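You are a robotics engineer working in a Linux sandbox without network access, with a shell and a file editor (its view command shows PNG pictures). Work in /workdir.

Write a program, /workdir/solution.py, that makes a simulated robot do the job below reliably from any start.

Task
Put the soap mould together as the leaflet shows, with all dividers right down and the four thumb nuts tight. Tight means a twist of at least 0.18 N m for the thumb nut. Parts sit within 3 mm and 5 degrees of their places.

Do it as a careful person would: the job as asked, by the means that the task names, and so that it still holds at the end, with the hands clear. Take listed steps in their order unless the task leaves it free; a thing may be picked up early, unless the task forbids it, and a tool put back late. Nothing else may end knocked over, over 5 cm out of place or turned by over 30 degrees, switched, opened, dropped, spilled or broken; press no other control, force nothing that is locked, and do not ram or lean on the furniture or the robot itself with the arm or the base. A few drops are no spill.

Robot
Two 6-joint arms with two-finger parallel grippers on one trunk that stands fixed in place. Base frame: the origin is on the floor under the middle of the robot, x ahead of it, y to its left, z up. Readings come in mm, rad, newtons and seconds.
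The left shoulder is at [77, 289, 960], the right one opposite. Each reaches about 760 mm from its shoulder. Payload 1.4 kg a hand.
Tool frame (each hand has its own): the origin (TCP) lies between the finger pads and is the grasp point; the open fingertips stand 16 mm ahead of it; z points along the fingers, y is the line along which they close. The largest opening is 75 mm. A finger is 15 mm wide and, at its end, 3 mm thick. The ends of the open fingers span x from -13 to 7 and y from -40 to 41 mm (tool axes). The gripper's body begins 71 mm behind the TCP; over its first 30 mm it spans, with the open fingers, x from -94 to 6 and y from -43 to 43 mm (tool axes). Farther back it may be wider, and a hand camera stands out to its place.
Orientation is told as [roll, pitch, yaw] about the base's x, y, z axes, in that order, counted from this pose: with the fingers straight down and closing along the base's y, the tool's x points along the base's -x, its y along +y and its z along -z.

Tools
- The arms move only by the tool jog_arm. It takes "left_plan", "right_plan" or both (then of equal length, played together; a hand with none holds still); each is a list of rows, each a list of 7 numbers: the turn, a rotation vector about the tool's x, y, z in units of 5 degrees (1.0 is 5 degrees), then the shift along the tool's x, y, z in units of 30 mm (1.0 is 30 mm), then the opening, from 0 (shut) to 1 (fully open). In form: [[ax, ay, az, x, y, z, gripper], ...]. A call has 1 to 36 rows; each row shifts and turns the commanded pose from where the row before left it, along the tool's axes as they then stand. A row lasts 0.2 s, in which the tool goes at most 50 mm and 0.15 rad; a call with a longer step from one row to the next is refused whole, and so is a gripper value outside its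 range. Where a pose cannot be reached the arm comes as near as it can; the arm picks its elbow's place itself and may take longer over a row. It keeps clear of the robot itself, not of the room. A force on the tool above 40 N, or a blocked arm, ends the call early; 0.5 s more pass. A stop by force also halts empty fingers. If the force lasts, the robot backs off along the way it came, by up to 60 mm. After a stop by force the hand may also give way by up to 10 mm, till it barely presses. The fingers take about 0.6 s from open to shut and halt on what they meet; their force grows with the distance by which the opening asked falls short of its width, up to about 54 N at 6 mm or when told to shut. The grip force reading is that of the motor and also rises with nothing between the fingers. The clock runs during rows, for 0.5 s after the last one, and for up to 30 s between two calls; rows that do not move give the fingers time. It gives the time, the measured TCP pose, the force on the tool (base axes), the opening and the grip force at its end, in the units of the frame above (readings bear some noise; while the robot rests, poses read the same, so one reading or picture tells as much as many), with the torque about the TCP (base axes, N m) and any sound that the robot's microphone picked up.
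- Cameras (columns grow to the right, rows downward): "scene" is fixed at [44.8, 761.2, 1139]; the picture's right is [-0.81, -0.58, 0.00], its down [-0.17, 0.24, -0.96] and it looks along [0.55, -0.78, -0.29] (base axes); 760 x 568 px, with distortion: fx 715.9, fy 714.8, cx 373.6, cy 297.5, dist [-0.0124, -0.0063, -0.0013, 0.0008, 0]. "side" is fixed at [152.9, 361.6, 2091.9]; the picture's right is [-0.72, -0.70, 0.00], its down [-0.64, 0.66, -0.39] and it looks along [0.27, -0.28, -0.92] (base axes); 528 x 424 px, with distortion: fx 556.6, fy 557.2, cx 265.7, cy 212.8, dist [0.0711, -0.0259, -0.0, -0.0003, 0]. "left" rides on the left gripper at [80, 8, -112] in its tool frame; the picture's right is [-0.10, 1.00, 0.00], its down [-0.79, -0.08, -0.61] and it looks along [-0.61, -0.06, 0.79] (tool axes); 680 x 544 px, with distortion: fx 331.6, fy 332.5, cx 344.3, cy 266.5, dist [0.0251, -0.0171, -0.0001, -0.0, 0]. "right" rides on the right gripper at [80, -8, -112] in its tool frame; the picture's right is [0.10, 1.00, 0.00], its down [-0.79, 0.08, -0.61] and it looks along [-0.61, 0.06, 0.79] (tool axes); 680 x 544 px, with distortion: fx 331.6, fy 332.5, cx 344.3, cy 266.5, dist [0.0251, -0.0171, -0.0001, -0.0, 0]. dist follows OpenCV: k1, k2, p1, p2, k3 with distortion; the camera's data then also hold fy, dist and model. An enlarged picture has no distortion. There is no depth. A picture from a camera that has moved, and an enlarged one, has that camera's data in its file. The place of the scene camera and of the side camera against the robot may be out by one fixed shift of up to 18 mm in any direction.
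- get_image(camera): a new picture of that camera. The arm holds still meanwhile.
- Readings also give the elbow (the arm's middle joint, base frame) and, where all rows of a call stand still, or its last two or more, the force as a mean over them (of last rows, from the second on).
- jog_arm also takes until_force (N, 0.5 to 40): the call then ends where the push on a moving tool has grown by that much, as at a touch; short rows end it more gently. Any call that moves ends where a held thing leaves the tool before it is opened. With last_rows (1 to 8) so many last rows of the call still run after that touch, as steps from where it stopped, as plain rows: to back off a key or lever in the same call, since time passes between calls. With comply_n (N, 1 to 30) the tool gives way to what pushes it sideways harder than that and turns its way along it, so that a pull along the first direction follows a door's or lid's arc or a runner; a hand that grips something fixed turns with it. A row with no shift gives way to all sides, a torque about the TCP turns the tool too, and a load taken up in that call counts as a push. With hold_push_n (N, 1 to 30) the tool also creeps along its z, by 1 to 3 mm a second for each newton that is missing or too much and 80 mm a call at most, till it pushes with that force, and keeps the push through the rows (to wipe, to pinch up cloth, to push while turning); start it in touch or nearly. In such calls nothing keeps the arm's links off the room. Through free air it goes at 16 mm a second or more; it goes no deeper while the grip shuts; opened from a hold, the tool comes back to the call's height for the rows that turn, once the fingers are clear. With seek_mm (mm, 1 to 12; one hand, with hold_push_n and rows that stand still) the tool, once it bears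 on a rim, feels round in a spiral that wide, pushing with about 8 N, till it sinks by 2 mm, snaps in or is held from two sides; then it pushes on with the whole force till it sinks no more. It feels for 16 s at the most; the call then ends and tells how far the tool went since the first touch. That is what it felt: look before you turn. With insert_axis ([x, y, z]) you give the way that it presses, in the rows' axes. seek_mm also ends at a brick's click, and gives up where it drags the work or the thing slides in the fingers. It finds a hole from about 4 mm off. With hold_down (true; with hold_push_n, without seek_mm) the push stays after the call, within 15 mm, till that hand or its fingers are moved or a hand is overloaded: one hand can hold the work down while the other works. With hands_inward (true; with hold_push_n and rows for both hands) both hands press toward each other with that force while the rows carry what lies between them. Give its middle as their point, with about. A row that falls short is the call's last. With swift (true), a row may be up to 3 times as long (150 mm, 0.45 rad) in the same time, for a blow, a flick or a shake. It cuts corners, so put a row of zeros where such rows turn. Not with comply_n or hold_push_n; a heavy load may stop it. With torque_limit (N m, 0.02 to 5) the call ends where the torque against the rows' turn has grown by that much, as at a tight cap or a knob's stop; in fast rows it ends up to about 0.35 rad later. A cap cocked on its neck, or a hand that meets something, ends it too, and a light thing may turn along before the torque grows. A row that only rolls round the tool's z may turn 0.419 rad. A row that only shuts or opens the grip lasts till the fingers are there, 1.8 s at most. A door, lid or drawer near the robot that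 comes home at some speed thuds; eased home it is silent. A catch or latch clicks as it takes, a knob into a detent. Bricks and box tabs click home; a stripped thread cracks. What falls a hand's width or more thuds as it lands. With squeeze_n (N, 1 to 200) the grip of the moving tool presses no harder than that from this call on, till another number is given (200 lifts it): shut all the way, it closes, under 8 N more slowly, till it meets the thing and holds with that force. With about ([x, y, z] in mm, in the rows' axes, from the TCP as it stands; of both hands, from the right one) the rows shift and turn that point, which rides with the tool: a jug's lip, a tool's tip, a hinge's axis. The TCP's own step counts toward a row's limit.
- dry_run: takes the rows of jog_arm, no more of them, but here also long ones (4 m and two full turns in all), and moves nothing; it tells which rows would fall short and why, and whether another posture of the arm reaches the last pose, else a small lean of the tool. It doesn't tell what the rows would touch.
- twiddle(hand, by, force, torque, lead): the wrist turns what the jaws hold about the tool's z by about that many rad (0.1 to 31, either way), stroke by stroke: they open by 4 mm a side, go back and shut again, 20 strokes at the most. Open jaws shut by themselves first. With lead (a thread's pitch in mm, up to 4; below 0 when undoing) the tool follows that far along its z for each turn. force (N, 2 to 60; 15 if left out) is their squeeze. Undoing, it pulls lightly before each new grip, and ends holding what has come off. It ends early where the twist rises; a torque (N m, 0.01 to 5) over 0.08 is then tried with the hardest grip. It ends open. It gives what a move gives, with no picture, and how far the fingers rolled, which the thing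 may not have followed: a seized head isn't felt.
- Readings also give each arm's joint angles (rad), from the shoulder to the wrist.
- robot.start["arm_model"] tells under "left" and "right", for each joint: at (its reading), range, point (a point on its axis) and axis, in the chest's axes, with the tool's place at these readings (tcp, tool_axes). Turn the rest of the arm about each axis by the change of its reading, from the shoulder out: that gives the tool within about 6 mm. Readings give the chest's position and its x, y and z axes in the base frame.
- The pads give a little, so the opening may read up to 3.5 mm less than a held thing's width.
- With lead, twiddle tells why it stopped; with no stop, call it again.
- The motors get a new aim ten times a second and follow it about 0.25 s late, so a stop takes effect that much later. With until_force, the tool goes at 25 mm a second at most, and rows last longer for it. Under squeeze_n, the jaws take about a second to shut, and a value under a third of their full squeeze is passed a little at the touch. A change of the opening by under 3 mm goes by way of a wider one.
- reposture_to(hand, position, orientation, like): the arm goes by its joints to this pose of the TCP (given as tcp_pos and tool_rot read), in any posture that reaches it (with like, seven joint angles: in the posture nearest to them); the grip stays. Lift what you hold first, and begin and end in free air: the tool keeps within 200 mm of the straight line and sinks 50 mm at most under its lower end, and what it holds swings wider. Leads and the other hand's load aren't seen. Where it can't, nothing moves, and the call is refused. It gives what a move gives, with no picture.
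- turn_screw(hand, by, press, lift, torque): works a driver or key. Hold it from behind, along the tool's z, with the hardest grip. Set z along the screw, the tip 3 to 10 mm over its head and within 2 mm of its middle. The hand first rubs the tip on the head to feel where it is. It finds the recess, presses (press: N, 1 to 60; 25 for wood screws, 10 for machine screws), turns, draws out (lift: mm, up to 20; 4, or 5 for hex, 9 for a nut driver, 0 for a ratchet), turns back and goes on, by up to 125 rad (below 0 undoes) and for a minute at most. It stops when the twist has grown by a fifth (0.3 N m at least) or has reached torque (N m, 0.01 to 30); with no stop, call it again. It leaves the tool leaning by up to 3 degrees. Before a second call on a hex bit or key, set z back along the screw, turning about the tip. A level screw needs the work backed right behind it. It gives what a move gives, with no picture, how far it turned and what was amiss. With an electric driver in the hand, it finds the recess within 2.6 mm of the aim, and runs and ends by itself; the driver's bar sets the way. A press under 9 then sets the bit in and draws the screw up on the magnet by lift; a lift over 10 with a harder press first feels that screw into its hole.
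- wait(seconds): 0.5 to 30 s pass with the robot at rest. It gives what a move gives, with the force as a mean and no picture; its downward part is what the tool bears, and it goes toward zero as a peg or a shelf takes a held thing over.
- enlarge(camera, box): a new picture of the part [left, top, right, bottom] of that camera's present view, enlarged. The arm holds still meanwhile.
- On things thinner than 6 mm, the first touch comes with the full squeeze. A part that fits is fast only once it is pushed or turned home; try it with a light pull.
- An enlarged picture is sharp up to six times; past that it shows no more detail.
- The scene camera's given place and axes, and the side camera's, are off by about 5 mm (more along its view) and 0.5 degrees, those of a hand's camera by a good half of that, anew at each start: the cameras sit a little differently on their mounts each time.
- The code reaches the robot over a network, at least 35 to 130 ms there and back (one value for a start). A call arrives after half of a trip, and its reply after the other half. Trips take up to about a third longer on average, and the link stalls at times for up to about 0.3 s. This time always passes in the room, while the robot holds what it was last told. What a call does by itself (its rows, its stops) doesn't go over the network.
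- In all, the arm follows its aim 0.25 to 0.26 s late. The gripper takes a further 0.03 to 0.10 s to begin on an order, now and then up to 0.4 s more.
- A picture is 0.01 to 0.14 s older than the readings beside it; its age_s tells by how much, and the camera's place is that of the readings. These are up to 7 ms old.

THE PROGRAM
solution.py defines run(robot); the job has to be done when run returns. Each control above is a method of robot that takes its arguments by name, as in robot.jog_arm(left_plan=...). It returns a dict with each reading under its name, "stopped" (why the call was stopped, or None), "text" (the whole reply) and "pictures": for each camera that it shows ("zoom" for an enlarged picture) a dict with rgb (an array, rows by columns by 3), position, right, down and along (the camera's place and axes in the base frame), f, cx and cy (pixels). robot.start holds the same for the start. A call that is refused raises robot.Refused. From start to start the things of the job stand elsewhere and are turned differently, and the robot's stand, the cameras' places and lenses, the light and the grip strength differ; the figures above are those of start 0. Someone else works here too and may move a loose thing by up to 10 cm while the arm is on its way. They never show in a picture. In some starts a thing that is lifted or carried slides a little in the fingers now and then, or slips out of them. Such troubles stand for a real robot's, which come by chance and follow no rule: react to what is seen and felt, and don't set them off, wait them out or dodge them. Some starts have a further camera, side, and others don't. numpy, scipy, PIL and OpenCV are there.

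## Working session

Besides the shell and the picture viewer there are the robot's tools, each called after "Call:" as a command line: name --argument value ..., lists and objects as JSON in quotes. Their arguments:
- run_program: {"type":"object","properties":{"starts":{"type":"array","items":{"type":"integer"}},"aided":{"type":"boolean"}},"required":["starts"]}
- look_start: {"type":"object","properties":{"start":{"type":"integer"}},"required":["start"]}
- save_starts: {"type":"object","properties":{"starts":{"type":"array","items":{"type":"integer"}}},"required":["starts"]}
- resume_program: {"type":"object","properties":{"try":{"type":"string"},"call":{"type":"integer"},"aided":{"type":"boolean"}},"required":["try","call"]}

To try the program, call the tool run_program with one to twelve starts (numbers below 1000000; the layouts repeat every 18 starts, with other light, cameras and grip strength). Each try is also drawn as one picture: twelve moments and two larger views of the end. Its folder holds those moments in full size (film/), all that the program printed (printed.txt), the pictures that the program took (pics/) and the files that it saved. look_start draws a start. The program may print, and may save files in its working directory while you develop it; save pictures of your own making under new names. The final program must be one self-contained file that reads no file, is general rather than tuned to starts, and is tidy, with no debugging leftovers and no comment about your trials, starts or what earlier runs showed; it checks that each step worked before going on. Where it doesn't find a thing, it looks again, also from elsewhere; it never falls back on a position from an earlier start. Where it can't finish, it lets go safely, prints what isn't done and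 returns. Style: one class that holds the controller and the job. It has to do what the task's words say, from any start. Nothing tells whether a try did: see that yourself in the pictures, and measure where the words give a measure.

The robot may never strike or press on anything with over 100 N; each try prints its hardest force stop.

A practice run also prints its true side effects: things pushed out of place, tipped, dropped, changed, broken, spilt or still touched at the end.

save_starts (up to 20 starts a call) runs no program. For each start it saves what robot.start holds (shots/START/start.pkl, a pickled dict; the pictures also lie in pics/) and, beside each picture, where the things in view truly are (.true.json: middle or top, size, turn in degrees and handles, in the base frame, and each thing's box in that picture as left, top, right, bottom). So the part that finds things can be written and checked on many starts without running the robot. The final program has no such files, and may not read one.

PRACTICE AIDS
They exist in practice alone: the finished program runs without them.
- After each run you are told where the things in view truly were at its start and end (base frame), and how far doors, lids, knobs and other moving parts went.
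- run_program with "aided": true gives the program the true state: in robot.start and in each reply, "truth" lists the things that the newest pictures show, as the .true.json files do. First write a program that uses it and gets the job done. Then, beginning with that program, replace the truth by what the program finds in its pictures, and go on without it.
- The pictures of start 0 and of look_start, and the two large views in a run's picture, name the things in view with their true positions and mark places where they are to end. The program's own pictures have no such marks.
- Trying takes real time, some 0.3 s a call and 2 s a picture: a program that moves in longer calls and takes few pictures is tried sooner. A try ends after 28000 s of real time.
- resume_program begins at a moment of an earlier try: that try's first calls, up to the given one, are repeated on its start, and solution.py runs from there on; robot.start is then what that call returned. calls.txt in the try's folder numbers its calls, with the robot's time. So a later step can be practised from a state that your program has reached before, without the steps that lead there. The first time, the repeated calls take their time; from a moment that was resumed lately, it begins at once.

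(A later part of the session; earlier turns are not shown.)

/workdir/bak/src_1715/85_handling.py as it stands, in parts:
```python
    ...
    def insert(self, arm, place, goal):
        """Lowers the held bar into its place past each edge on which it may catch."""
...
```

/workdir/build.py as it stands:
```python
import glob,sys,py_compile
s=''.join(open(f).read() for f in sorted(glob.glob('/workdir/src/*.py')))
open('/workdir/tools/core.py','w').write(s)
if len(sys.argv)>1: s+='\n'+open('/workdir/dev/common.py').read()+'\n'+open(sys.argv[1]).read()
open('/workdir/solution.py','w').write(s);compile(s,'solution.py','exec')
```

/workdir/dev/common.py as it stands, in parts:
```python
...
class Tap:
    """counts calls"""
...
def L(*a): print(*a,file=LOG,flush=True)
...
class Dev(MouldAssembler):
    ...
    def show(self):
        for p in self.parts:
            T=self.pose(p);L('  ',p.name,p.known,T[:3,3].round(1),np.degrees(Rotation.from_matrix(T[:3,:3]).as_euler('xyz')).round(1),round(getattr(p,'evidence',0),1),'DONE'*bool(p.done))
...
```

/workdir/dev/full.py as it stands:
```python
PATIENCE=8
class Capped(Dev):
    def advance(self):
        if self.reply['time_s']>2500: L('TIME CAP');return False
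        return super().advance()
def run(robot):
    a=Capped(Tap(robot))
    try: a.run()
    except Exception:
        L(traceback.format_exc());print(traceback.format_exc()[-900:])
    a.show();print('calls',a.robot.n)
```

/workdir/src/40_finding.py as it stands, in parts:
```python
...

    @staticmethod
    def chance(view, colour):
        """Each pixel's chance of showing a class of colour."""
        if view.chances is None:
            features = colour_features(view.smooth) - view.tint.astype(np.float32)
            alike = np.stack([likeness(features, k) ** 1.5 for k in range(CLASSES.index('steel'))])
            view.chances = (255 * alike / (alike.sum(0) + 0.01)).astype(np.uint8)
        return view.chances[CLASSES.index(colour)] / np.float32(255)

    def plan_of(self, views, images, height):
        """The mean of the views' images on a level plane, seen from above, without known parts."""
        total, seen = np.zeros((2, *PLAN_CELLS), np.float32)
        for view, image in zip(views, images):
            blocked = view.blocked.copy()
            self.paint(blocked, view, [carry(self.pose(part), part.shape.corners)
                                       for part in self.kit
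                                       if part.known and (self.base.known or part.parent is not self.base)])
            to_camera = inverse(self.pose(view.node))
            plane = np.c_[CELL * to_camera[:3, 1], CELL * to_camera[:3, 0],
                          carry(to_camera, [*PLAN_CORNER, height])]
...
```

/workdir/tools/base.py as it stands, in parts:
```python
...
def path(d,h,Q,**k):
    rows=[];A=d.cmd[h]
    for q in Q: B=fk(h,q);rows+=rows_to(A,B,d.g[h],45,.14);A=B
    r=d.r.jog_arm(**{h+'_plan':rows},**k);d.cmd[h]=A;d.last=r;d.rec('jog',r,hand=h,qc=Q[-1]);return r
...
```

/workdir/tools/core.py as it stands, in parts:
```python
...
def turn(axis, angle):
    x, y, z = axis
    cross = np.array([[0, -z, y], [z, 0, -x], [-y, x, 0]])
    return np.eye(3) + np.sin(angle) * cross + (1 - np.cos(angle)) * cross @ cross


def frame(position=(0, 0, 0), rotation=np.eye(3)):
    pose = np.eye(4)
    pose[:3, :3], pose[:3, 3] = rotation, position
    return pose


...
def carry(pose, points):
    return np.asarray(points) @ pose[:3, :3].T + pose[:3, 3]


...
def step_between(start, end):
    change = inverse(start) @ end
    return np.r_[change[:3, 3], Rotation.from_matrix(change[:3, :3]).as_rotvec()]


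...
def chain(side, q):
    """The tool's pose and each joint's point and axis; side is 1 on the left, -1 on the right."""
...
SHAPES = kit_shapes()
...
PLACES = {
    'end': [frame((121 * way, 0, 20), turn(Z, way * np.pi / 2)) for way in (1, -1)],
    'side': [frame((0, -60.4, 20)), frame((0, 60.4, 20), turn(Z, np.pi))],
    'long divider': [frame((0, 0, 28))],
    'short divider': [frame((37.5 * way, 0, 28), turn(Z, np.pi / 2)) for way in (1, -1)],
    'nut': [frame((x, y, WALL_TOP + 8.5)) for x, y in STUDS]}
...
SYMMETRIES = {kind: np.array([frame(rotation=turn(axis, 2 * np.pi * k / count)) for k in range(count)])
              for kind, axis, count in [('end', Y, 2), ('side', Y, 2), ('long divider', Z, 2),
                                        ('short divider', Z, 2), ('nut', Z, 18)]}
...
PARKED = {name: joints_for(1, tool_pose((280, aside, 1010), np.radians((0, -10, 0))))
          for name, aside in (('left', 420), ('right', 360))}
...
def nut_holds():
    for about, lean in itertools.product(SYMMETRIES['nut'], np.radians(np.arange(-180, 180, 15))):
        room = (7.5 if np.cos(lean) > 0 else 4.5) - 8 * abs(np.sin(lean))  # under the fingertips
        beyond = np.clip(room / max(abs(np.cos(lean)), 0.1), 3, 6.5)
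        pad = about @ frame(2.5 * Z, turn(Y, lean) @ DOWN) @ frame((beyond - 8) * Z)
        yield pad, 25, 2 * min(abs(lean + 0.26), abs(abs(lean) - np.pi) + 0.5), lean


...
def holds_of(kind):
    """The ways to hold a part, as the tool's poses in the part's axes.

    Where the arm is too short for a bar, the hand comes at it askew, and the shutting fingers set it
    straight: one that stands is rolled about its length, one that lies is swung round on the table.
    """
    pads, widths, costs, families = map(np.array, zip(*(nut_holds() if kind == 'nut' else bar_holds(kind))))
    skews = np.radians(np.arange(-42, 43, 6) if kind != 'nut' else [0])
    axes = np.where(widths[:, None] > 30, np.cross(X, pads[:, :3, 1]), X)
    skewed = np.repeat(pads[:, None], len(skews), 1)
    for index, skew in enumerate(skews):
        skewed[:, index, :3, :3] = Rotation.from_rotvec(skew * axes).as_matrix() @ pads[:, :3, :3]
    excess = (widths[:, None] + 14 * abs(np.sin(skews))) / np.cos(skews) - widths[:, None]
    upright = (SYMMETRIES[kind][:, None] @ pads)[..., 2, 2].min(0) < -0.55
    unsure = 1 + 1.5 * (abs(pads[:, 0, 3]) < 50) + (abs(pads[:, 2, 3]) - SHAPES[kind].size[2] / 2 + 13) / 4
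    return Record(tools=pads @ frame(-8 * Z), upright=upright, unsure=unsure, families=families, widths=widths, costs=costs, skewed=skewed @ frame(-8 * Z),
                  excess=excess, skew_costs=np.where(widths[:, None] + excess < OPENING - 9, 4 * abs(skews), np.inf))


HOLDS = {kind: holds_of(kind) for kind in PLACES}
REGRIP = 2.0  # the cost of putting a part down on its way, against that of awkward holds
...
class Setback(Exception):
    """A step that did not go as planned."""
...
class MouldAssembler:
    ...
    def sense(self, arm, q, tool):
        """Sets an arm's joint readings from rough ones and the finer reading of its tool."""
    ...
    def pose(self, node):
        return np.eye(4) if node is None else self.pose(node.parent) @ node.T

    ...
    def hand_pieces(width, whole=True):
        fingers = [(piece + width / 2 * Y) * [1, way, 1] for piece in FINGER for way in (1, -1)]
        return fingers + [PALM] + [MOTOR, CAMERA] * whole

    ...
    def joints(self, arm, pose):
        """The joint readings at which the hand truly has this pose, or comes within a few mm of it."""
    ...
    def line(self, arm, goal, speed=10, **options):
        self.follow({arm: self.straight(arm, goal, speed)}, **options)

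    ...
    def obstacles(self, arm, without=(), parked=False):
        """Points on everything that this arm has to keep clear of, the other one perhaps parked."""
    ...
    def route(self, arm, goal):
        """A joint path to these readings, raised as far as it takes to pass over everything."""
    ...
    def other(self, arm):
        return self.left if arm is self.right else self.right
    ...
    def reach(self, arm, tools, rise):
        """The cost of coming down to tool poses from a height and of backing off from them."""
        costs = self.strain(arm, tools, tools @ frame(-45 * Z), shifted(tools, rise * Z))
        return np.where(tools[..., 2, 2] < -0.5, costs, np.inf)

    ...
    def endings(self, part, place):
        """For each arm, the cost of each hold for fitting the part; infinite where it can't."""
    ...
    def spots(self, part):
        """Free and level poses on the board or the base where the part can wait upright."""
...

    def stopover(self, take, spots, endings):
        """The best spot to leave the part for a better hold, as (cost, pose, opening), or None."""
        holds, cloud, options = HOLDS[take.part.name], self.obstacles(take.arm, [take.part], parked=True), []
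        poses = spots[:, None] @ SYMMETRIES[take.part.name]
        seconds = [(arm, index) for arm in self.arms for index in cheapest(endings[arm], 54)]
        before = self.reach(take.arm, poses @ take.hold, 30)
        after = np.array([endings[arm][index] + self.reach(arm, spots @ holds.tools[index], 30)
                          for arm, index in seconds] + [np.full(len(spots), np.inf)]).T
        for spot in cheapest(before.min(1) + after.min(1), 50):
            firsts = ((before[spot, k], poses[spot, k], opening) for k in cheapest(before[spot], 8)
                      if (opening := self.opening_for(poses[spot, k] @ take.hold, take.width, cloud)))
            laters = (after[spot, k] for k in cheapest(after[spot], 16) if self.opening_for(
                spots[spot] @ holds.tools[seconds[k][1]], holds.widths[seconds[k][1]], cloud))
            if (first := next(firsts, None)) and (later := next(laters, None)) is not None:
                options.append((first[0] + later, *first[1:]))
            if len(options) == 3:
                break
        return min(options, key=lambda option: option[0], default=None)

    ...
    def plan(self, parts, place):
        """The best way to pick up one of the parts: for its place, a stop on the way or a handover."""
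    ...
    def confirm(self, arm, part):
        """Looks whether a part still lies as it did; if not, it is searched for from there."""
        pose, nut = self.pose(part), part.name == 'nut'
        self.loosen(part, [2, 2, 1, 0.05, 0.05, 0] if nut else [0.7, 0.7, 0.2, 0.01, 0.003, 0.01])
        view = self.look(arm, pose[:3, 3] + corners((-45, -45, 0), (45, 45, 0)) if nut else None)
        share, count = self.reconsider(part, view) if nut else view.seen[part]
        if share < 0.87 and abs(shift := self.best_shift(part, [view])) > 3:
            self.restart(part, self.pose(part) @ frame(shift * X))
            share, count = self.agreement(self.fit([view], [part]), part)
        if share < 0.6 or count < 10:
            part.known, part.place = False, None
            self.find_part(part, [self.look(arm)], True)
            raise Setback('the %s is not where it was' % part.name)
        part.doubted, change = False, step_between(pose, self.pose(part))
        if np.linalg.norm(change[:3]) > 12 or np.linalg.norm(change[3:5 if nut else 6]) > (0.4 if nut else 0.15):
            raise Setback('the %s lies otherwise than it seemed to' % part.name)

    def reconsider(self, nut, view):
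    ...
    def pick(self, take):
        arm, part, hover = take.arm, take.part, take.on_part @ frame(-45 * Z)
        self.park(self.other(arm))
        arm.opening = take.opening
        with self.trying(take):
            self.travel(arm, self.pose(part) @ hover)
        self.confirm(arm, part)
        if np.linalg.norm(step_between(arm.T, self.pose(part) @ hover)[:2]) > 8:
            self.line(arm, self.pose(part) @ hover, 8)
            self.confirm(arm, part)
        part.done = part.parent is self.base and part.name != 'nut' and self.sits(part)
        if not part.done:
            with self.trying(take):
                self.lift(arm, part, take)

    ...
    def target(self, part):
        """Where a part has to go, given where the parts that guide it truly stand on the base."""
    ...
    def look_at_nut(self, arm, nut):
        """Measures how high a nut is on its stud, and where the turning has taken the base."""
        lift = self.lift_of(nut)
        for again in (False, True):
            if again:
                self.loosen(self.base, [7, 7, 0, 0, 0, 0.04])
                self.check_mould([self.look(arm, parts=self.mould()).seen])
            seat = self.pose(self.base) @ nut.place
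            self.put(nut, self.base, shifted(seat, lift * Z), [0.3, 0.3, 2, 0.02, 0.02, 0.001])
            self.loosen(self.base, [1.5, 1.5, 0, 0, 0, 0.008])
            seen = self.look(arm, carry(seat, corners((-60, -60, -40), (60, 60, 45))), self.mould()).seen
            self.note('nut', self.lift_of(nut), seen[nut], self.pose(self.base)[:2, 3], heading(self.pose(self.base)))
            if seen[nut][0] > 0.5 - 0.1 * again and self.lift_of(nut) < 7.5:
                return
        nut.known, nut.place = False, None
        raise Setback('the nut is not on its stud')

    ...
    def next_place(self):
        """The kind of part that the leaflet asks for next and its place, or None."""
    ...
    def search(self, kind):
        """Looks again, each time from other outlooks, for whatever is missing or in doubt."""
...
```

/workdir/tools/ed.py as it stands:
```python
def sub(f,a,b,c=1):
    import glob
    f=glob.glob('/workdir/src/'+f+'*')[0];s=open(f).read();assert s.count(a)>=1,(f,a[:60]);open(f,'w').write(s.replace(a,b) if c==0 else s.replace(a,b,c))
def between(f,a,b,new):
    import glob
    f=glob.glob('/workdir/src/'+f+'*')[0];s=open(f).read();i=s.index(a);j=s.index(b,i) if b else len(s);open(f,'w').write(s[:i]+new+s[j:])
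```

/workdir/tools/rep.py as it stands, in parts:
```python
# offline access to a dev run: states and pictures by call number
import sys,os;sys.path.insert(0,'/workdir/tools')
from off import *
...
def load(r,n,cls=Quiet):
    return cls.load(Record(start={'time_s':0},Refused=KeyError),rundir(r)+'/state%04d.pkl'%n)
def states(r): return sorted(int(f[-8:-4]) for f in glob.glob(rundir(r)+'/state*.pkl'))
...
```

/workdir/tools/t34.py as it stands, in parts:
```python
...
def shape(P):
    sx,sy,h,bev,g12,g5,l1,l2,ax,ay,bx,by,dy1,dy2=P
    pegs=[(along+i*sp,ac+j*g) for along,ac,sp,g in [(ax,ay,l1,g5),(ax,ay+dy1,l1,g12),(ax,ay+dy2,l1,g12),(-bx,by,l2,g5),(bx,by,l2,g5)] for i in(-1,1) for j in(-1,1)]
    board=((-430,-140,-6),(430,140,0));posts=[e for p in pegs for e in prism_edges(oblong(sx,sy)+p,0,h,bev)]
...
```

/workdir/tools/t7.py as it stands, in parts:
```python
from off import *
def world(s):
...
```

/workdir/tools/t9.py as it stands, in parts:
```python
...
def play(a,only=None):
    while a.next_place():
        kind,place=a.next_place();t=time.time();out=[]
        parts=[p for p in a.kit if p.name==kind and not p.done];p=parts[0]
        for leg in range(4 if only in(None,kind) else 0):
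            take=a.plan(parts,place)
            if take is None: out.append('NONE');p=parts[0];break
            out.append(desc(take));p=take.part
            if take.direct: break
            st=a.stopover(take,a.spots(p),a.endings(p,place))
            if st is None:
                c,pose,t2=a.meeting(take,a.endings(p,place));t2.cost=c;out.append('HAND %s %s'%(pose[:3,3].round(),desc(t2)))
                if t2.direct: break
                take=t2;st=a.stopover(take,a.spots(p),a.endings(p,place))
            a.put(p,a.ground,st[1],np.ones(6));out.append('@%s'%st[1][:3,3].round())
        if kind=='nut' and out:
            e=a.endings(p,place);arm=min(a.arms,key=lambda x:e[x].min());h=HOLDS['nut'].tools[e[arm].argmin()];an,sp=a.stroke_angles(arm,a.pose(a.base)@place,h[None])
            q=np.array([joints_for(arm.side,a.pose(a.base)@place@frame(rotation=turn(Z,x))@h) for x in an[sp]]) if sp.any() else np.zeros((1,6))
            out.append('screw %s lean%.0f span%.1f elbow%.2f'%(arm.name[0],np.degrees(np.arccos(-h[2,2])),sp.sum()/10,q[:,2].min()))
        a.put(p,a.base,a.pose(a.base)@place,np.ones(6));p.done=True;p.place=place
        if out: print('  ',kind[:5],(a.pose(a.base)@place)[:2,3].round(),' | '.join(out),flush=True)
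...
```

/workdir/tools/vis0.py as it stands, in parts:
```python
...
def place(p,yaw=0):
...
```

View /workdir/v/m.jpg

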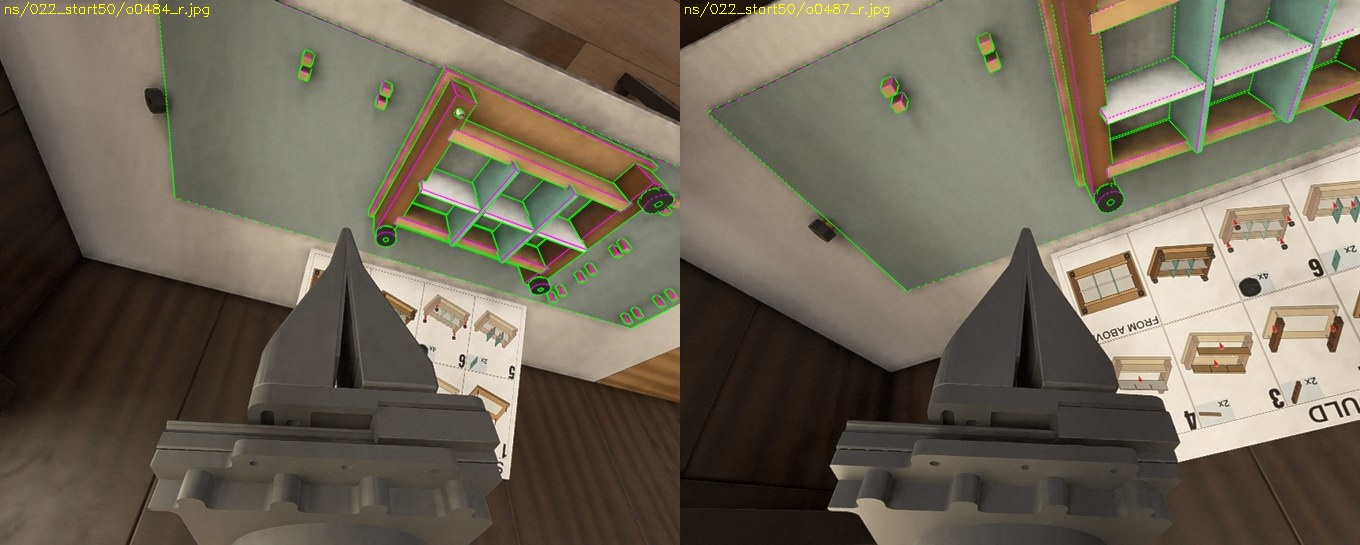

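```bash
cd /workdir; cat > /tmp/e5.py <<'EOF'
import sys;sys.path.insert(0,'/workdir/tools')
from ed import *
between('10',"        room = (7.5 if np.cos(lean)","        pad = about","""        room = 7.5 - 8 * abs(np.sin(lean))  # under the fingertips while the nut stands upright
        beyond = np.clip(room / np.cos(lean), 3, 6.5) if np.cos(lean) > 0.6 else 6.5
""")
sub('10',"    upright = (SYMMETRIES[kind][:, None] @ pads)[..., 2, 2].min(0) < -0.55\n",
"    upright = (SYMMETRIES[kind][:, None] @ pads)[..., 2, 2].min(0) < (0.55 if kind == 'nut' else -0.55)\n")
between('80',"    def stopover","        seconds = ",'''    @staticmethod
    def releases(take):
        """The poses, relative to its upright rest, in which a part may be let go, and their costs.

        A nut that is let go leaning tips onto its foot, or else comes to lie nearer to upright.
        """
        kind = take.part.name
        tilts = np.radians((0, 12, -12, 24, -24, 42, -42, 54, -54, 90, -90) if kind == 'nut' else (0,))
        turns, outline = [turn(take.hold[:3, 1], tilt) for tilt in tilts], SHAPES[kind].corners
        poses = np.array([frame((outline[:, 2].min() - (outline @ each[2]).min()) * Z, each) for each in turns])
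        costs = 2 * abs(tilts) + REGRIP * (abs(tilts) > 0.45)
        return (SYMMETRIES[kind][:, None] @ poses).reshape(-1, 4, 4), np.tile(costs, len(SYMMETRIES[kind]))

    def stopover(self, take, spots, endings):
        """The best spot to leave the part for a better hold, as (cost, pose, opening), or None."""
        holds, cloud, options = HOLDS[take.part.name], self.obstacles(take.arm, [take.part], parked=True), []
        releases, extra = self.releases(take)
        poses = spots[:, None] @ releases
''')
sub('80',"        before = self.reach(take.arm, poses @ take.hold, 30)\n","""        before = self.reach(take.arm, poses @ take.hold, 30) + extra
        before[carry_all] = np.inf
""".replace("        before[carry_all] = np.inf\n","""        lowest = (releases @ take.hold)[:, 2] @ np.c_[np.vstack(self.hand_pieces(take.width)), np.ones(1)[:, None]].T
""" if 0 else """        hand = np.vstack(self.hand_pieces(take.width))
        before[:, [carry(each @ take.hold, hand)[:, 2].min() < 0.5 - take.part.shape.size[2] / 2 for each in releases]] = np.inf
"""))
sub('85',"""        part.doubted, change = False, step_between(pose, self.pose(part))
        if np.linalg.norm(change[:3]) > 12 or np.linalg.norm(change[3:5 if nut else 6]) > (0.4 if nut else 0.15):
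            raise Setback('the %s lies otherwise than it seemed to' % part.name)
""","""        part.doubted, change = False, step_between(pose, self.pose(part))
        return np.linalg.norm(change[:3]) < 12 and np.linalg.norm(change[3:5 if nut else 6]) < (0.4 if nut else 0.15)
""")
sub('85','''"""Looks whether a part still lies as it did; if not, it is searched for from there."""''','''"""Looks at a part from close by, or else searches for it; tells whether it lies as was thought."""''')
between('85',"        self.confirm(arm, part)\n        if np.linalg.norm(step_between(arm.T, self.pose(part) @ hover)","        part.done = part.parent","""        for again in (False, True):
            if not self.confirm(arm, part):
                raise Setback('the %s lies otherwise than it seemed to' % part.name)
            if again or np.linalg.norm(step_between(arm.T, self.pose(part) @ hover)[:2]) < 8:
                break
            self.line(arm, self.pose(part) @ hover, 8)
""")
EOF
python3 /tmp/e5.py; python3 build.py dev/full.py; sed -i "s/a.put(p,a.ground,st\[1\],np.ones(6));out.append('@%s'%st\[1\]\[:3,3\].round())/tl=np.degrees(np.arccos(st[1][2,2])) if kind=='nut' else 0;P=st[1] if tl>30 or kind!='nut' else frame([*st[1][:2,3],a.floor(st[1][:3,3])[0]+8.5]);a.put(p,a.ground,P,np.ones(6));out.append('@%s t%.0f'%(st[1][:3,3].round(),tl))/" tools/t9.py; cd tools; export OMP_NUM_THREADS=1; (time python3 t9.py nut 12 14 > ../v/p1.txt 2>&1 &  python3 t9.py nut 15 > ../v/p2.txt 2>&1; wait); cat ../v/p1.txt ../v/p2.txt | cut -c1-250; cat > t55.py <<'EOF'
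import sys;sys.path.insert(0,'/workdir/tools')
from rep import *
import time
a=load(sys.argv[1],int(sys.argv[2]));kind,place=a.next_place();parts=[p for p in a.kit if p.name==kind and not p.done and p.known]
t=time.time();take=a.plan(parts,place);print(time.time()-t,take.arm.name,take.direct,take.cost,np.degrees(np.arccos(-take.hold[2,2])))
st=a.stopover(take,a.spots(take.part),a.endings(take.part,place));print(st,(st[1]@take.hold).round(2))
EOF
python3 t55.py 022_50 481
```

```text
== layout 12 [400. -12.]
   nut [482. 109.] r lean30 c3.1 | @[336. 218. 754.] t0 | l lean15 c0.8 | screw l lean15 span3.7 elbow1.17
   nut [318. 109.] r lean15 c0.8 | screw l lean15 span3.7 elbow2.02
   nut [ 482. -133.] r lean15 c0.8 | screw r lean15 span3.7 elbow1.25
   nut [ 318. -133.] r lean105 c9.5 | @[ 396. -202.  759.] t90 | r lean60 c4.0 | @[ 396. -202.  756.] t12 | r lean15 c0.8 | screw r lean15 span3.7 elbow2.08
== layout 14 [400.  81.]
   nut [482. 202.] l lean15 c0.9 | screw l lean15 span3.7 elbow1.40
   nut [318. 202.] l lean30 c1.4 | screw l lean15 span3.7 elbow2.22
   nut [482. -40.] r lean15 c0.9 | screw r lean15 span3.3 elbow0.90
   nut [318. -40.] r lean45 c3.3 | @[397. -89. 754.] t0 | l lean15 c0.8 | screw l lean15 span3.7 elbow1.44
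== layout 15 [469.  66.]
   nut [551. 187.] r lean15 c3.5 | @[ 484. -124.  754.] t0 | l lean30 c2.1 | screw l lean15 span3.1 elbow0.82
   nut [387. 187.] r lean15 c3.4 | @[ 484. -124.  754.] t0 | l lean30 c1.4 | screw l lean15 span3.7 elbow1.90
   nut [551. -55.] r lean30 c1.9 | screw r lean30 span2.1 elbow0.83
   nut [387. -55.] r lean105 c9.5 | @[ 484. -124.  759.] t90 | r lean60 c4.0 | @[ 484. -124.  756.] t12 | r lean15 c0.8 | screw l lean15 span3.7 elbow0.99
1.3250014781951904 right False 4.0204861580843465 59.99999999999999
(1.2332886068877489, array([[ -0.31,  -0.93,   0.21, 386.66],
       [  0.95,  -0.31,   0.03, -91.53],
       [  0.04,   0.21,   0.98, 756.09],
       [  0.  ,   0.  ,   0.  ,   1.  ]]), 37) [[ -0.67  -0.14   0.73 380.25]
 [ -0.09   0.99   0.11 -92.48]
 [ -0.74   0.    -0.67 764.93]
 [  0.     0.     0.     1.  ]]
real	0m18.321s
user	0m17.623s
sys	0m0.588s
```

```bash
cd /workdir; cat > /tmp/e6.py <<'EOF'
import sys;sys.path.insert(0,'/workdir/tools')
from ed import *
between('80',"    @staticmethod\n    def releases","    def stopover",'''    def releases(self, take):
        """The poses, relative to its upright rest, in which a part may be let go, and their costs.

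        A nut that is let go leaning tips onto its foot, or else comes to lie nearer to upright.
        """
        kind, outline, hand = take.part.name, take.part.shape.corners, np.vstack(self.hand_pieces(take.width))
        floor, poses, costs = outline[:, 2].min(), [], []
        for tilt in np.radians(np.arange(-84, 85, 12) if kind == 'nut' else [0]):
            rotation = turn(take.hold[:3, 1], tilt)
            pose = frame((floor - (outline @ rotation[2]).min()) * Z, rotation)
            lean, gap = np.arccos(-(pose @ take.hold)[2, 2].clip(-1, 1)), carry(pose @ take.hold, hand)[:, 2].min() - floor
            poses += list(SYMMETRIES[kind] @ pose)
            costs += [2 * abs(tilt) + REGRIP * (abs(tilt) > 0.45) + 3 * max(0, lean - 0.65) if gap > 0 else np.inf]
        return np.array(poses), np.repeat(costs, len(SYMMETRIES[kind]))

''')
between('80',"        hand = np.vstack(self.hand_pieces(take.width))\n        before[:,","        after = ","")
EOF
python3 /tmp/e6.py; python3 build.py dev/full.py; cd tools; export OMP_NUM_THREADS=1; (python3 t9.py nut 12 > ../v/p1.txt 2>&1 &  python3 t9.py nut 15 > ../v/p2.txt 2>&1; wait); cat ../v/p1.txt ../v/p2.txt | cut -c1-250 | grep lean105; python3 t55.py 022_50 481
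cat > t56.py <<'EOF'
# watch poses and routes with the new berth, from saved states where a hand holds a part
import sys;sys.path.insert(0,'/workdir/tools')
from rep import *
import time
class Done(Exception): pass
for r in sys.argv[1:]:
    out=[]
    for n in states(r):
        a=load(r,n);arm=next((x for x in a.arms if x.holding),None)
        if not arm or not arm.take.direct or not a.base.known: continue
        arm.take.tries=0;o=a.other(arm);a.sense(o,PARKED[o.name],chain(o.side,PARKED[o.name])[0]);log=[]
        def travel(x,pose):
            q=a.joints(x,pose);t=time.time()
            try: log.append(len(a.route(x,q)))
            except Setback: log.append('NOWAY')
            a.sense(x,q,chain(x.side,q)[0]);log.append('%.1fs'%(time.time()-t))
        a.travel=travel
        def inspect(arm,eyes,*k):
            d=np.linalg.norm(eyes[1].T[:3,3]-a.target(arm.holding)[:3,3]) if len(eyes)>1 else 0
            out.append('%s %s d%.0f %s'%(arm.holding.name[:2],arm.name[0],d,'NOWAY' if 'NOWAY' in log else ''));raise Done
        a.inspect=inspect
        try: a.advance()
        except Done: pass
        except Exception as e: out.append(repr(e)[:40])
    print(r,' | '.join(out),flush=True)
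EOF
(python3 t56.py 022_39 022_44 022_47 > ../v/p1.txt 2>&1 &  python3 t56.py 022_43 022_45 022_49 > ../v/p2.txt 2>&1; wait); cat ../v/p1.txt ../v/p2.txt | cut -c1-300
```

```text
   nut [ 318. -133.] r lean105 c8.9 | @[ 396. -202.  759.] t60 | r lean45 c3.7 | @[ 396. -202.  754.] t0 | r lean15 c0.8 | screw r lean15 span3.7 elbow2.08
   nut [387. -55.] r lean105 c8.9 | @[ 484. -124.  759.] t60 | r lean60 c4.4 | @[ 484. -124.  757.] t24 | r lean15 c0.8 | screw l lean15 span3.7 elbow0.99
1.3792552947998047 right False 4.439365178562985 59.99999999999999
(1.652167627366388, array([[ -0.3 ,  -0.86,   0.41, 386.67],
       [  0.95,  -0.3 ,   0.06, -91.54],
       [  0.07,   0.41,   0.91, 757.13],
       [  0.  ,   0.  ,   0.  ,   1.  ]]), 37) [[ -0.8   -0.14   0.58 382.21]
 [ -0.11   0.99   0.08 -92.2 ]
 [ -0.58   0.    -0.81 767.12]
 [  0.     0.     0.     1.  ]]
022_39 en r d226  | en r d226  | si l d184  | si l d243  | lo l d213  | sh r d224  | sh l d225  | sh l d224  | sh l d224  | sh l d224  | sh l d225  | sh l d225  | sh l d225  | sh l d225  | sh l d225  | sh l d225  | sh l d225  | sh l d224  | sh l d224  | sh l d224  | sh l d224  | sh l d224  | sh l d2
022_44 en r d226  | en l d219  | si l d241  | si l d189  | lo l d241  | sh l d232  | sh l d224  | nu l d163  | nu r d224  | nu r d162  | nu r d161  | nu r d161 
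022_47 en r d190  | en r d190  | si l d281  | si l d280  | si l d184  | lo l d243  | sh r d195  | sh l d223  | nu l d163  | nu l d163  | nu l d164  | nu l d196  | nu l d164  | nu l d164  | nu l d164  | nu l d163  | nu l d164  | nu l d164  | nu r d221  | nu r d163  | nu r d163  | nu r d161 
022_43 en r d227  | en r d219  | en r d219  | en r d219  | en r d219  | en r d219  | en r d219  | en r d219  | en r d219  | en r d227  | si l d184  | si l d212  | lo l d213  | sh r d232  | sh l d223  | nu r d162  | nu r d222 
022_45 en r d226  | en r d226  | si l d250  | si l d212  | lo l d249  | sh r d223  | sh r d223  | sh r d223  | sh r d223  | sh r d223  | sh r d223  | sh r d223  | sh r d223  | sh r d223  | sh r d223  | sh r d223  | sh r d223  | sh r d223  | sh r d223  | sh r d223  | sh r d223  | sh r d223  | sh r d2
022_49 en r d227  | en r d219  | si l d191  | si l d242  | si l d242  | lo l d213  | lo l d241  | sh r d195  | sh r d232  | sh r d196  | sh r d232  | sh r d196  | sh r d196  | sh r d232  | sh r d196  | sh l d224  | nu l d164  | nu r d192  | nu r d162  | nu r d161  | nu r d161 
```

```bash
cd /workdir; cat > dev/nuts.py <<'EOF'
PATIENCE=5
class Nuts(Dev):
    def next_place(self):
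        if not self.base.known or not any(p.done for p in self.kit): return super().next_place()
        end=next(p for p in self.kit if p.done and p.name=='end')
        free=[q for q in PLACES['nut'] if q[0,3]*end.place[0,3]>0 and not any(p.done and p.place is q for p in self.kit)]
        return ('nut',min(free,key=lambda q:carry(self.pose(self.base),q[:3,3])[0])) if free else None
    def plan(self,parts,place):
        if parts[0].name=='nut' and not any(p.done for p in self.kit if p.name=='nut'):
            if len(parts)<4 and not getattr(self,'more',0): self.more=1;self.search('nut');parts=[p for p in self.kit if p.name=='nut' and p.known]
            self.first=getattr(self,'first',None) or min(parts,key=lambda p:self.pose(p)[1,3])
            if self.first in parts: parts=[self.first]
        return super().plan(parts,place)
    def audit(self):
        super().audit();return True
    def advance(self):
        if self.reply['time_s']>1000: L('TIME CAP');return False
        return super().advance()
def run(robot):
    a=Nuts(Tap(robot))
    try: a.run()
    except Exception:
        L(traceback.format_exc());print(traceback.format_exc()[-900:])
    a.show();print('calls',a.robot.n)
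EOF
python3 build.py dev/nuts.py; python3 tools/names.py
```

```text
undefined set()
self.? {'show', 'save', 'note'} unused methods set()
unused top set()
attr? {'Refused', 'enlarge', 'jog_arm', 'equations', 'start', 'stop', 'query', 'default_rng', 'standard_t', 'note', 'show', 'reposture_to'}
```

Call:
run_program --starts '[48,50,51]'

```text
start 48: the program ran to its end; ended at 754 s after 214 calls; force stops 0; side effects: none; picture: runs/023_start48/film.png
truly, at the start (base frame, mm): mould base middle [444.0, -31.0, 779.0], turned 178.0 degrees; mould end middle [593.0, -381.0, 766.0], turned 80.0 degrees; mould side middle [685.0, 331.0, 763.0], turned -139.0 degrees; short divider middle [356.0, 218.0, 774.0], turned -90.0 degrees; mould end middle [351.0, -459.0, 766.0], turned -124.0 degrees; mould side middle [496.0, 273.0, 766.0], turned -90.0 degrees; short divider middle [356.0, -262.0, 774.0], turned -90.0 degrees; long divider middle [436.0, 273.0, 774.0], turned -90.0 degrees; thumb nut middle [445.0, -208.0, 755.0], turned -14.0 degrees; thumb nut middle [426.0, -287.0, 755.0], turned -90.0 degrees; thumb nut middle [466.0, -358.0, 755.0], turned 171.0 degrees; thumb nut middle [509.0, -474.0, 752.0], turned 1.0 degrees; mould kit board middle [456.0, -22.0, 752.0], turned -90.0 degrees; soap mould leaflet middle [720.0, -2.0, 873.0], turned -92.0 degrees
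truly, at the end (base frame, mm): mould base middle [404.0, -19.0, 779.0], turned -91.0 degrees; mould end middle [401.0, -140.0, 782.0], turned 179.0 degrees; mould side middle [686.0, 331.0, 763.0], turned -139.0 degrees; short divider middle [356.0, 218.0, 774.0], turned -90.0 degrees; mould end middle [351.0, -460.0, 766.0], turned -124.0 degrees; mould side middle [496.0, 273.0, 766.0], turned -90.0 degrees; short divider middle [356.0, -262.0, 774.0], turned -90.0 degrees; long divider middle [436.0, 273.0, 774.0], turned -90.0 degrees; thumb nut middle [445.0, -208.0, 755.0], turned -14.0 degrees; thumb nut middle [483.0, -142.0, 811.0], turned -93.0 degrees; thumb nut middle [319.0, -138.0, 811.0], turned 179.0 degrees; thumb nut middle [509.0, -474.0, 752.0], turned 1.0 degrees; mould kit board middle [456.0, -22.0, 752.0], turned -90.0 degrees
Traceback (most recent call last):
  File "solution.py", line 2467, in run
    try: a.run()
         ~~~~~^^
  File "solution.py", line 2346, in run
    if not self.advance():
           ~~~~~~~~~~~~^^
  File "solution.py", line 2464, in advance
    return super().advance()
           ~~~~~~~~~~~~~~~^^
  File "solution.py", line 2294, in advance
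    return not self.audit()
               ~~~~~~~~~~^^
  File "solution.py", line 2461, in audit
    super().audit();return True
    ~~~~~~~~~~~~~^^
  File "solution.py", line 2285, in audit
    self.note('audit', [[(part.name[:2], round(each[part][0], 2), each[part][1]) for part in self.kit] for each in seen])
                                               ~~~~^^^^^^
KeyError: <<run_path>.Record object at 0x7f194dd97050>

calls 214

start 50: the program ran to its end; ended at 746 s after 221 calls; force stops 0; side effects: none; picture: runs/023_start50/film.png
truly, at the start (base frame, mm): mould base middle [487.0, 91.0, 779.0], turned -90.0 degrees; mould end middle [639.0, -238.0, 764.0], turned 129.0 degrees; mould side middle [556.0, 386.0, 766.0], turned -90.0 degrees; short divider middle [356.0, 330.0, 774.0], turned -90.0 degrees; mould end middle [498.0, -204.0, 766.0], turned -90.0 degrees; mould side middle [496.0, 386.0, 766.0], turned -90.0 degrees; short divider middle [358.0, -150.0, 774.0], turned -90.0 degrees; long divider middle [436.0, 386.0, 774.0], turned -90.0 degrees; thumb nut middle [427.0, -89.0, 755.0], turned -9.0 degrees; thumb nut middle [389.0, -190.0, 755.0], turned 8.0 degrees; thumb nut middle [444.0, -229.0, 755.0], turned 35.0 degrees; thumb nut middle [453.0, -347.0, 751.0], turned -21.0 degrees; mould kit board middle [457.0, 91.0, 752.0], turned -90.0 degrees; soap mould leaflet middle [717.0, 88.0, 873.0], turned -89.0 degrees
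truly, at the end (base frame, mm): mould base middle [411.0, 73.0, 779.0], turned -92.0 degrees; mould end middle [639.0, -238.0, 764.0], turned 129.0 degrees; mould side middle [556.0, 386.0, 766.0], turned -90.0 degrees; short divider middle [356.0, 330.0, 774.0], turned -90.0 degrees; mould end middle [406.0, -48.0, 782.0], turned 178.0 degrees; mould side middle [496.0, 386.0, 766.0], turned -90.0 degrees; short divider middle [358.0, -150.0, 774.0], turned -90.0 degrees; long divider middle [436.0, 385.0, 774.0], turned -90.0 degrees; thumb nut middle [427.0, -90.0, 755.0], turned -9.0 degrees; thumb nut middle [389.0, -191.0, 755.0], turned 8.0 degrees; thumb nut middle [489.0, -51.0, 811.0], turned 41.0 degrees; thumb nut middle [325.0, -45.0, 811.0], turned 164.0 degrees; mould kit board middle [457.0, 91.0, 752.0], turned -90.0 degrees; soap mould leaflet middle [717.0, 88.0, 873.0], turned -89.0 degrees
Setback: the nut is not where it was
Traceback (most recent call last):
  File "solution.py", line 2467, in run
    try: a.run()
         ~~~~~^^
  File "solution.py", line 2346, in run
    if not self.advance():
           ~~~~~~~~~~~~^^
  File "solution.py", line 2464, in advance
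    return super().advance()
           ~~~~~~~~~~~~~~~^^
  File "solution.py", line 2294, in advance
    return not self.audit()
               ~~~~~~~~~~^^
  File "solution.py", line 2461, in audit
    super().audit();return True
    ~~~~~~~~~~~~~^^
  File "solution.py", line 2285, in audit
    self.note('audit', [[(part.name[:2], round(each[part][0], 2), each[part][1]) for part in self.kit] for each in seen])
                                               ~~~~^^^^^^
KeyError: <<run_path>.Record object at 0x7f090e553050>

calls 221

start 51: the program ran to its end; ended at 882 s after 293 calls; force stops 0; side effects: none; picture: runs/023_start51/film.png
truly, at the start (base frame, mm): mould base middle [574.0, 87.0, 779.0], turned -90.0 degrees; mould end middle [629.0, -308.0, 766.0], turned 93.0 degrees; mould side middle [708.0, 438.0, 760.0], turned -88.0 degrees; short divider middle [444.0, 326.0, 774.0], turned -90.0 degrees; mould end middle [476.0, -361.0, 765.0], turned -89.0 degrees; mould side middle [584.0, 382.0, 766.0], turned -90.0 degrees; short divider middle [444.0, -154.0, 774.0], turned -90.0 degrees; long divider middle [524.0, 381.0, 774.0], turned -90.0 degrees; thumb nut middle [514.0, -119.0, 755.0], turned -90.0 degrees; thumb nut middle [533.0, -177.0, 755.0], turned -109.0 degrees; thumb nut middle [514.0, -239.0, 755.0], turned -90.0 degrees; thumb nut middle [521.0, -362.0, 752.0], turned -5.0 degrees; mould kit board middle [544.0, 86.0, 752.0], turned -90.0 degrees
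truly, at the end (base frame, mm): mould base middle [461.0, 59.0, 779.0], turned -94.0 degrees; mould end middle [454.0, -63.0, 782.0], turned 176.0 degrees; mould side middle [708.0, 438.0, 760.0], turned -88.0 degrees; short divider middle [444.0, 326.0, 774.0], turned -90.0 degrees; mould end middle [476.0, -362.0, 765.0], turned -89.0 degrees; mould side middle [584.0, 381.0, 766.0], turned -90.0 degrees; short divider middle [444.0, -154.0, 774.0], turned -90.0 degrees; long divider middle [524.0, 381.0, 774.0], turned -90.0 degrees; thumb nut middle [514.0, -119.0, 755.0], turned -90.0 degrees; thumb nut middle [535.0, -67.0, 811.0], turned -112.0 degrees; thumb nut middle [371.0, -57.0, 811.0], turned -83.0 degrees; thumb nut middle [521.0, -362.0, 752.0], turned -5.0 degrees; mould kit board middle [544.0, 86.0, 752.0], turned -90.0 degrees
Setback: the end is not where it was
Setback: the end is not where it was
Setback: the end lies otherwise than it seemed to
Traceback (most recent call last):
  File "solution.py", line 2467, in run
    try: a.run()
         ~~~~~^^
  File "solution.py", line 2346, in run
    if not self.advance():
           ~~~~~~~~~~~~^^
  File "solution.py", line 2464, in advance
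    return super().advance()
           ~~~~~~~~~~~~~~~^^
  File "solution.py", line 2294, in advance
    return not self.audit()
               ~~~~~~~~~~^^
  File "solution.py", line 2461, in audit
    super().audit();return True
    ~~~~~~~~~~~~~^^
  File "solution.py", line 2285, in audit
    self.note('audit', [[(part.name[:2], round(each[part][0], 2), each[part][1]) for part in self.kit] for each in seen])
                                               ~~~~^^^^^^
KeyError: <<run_path>.Record object at 0x7f7796bfef50>

calls 293
```

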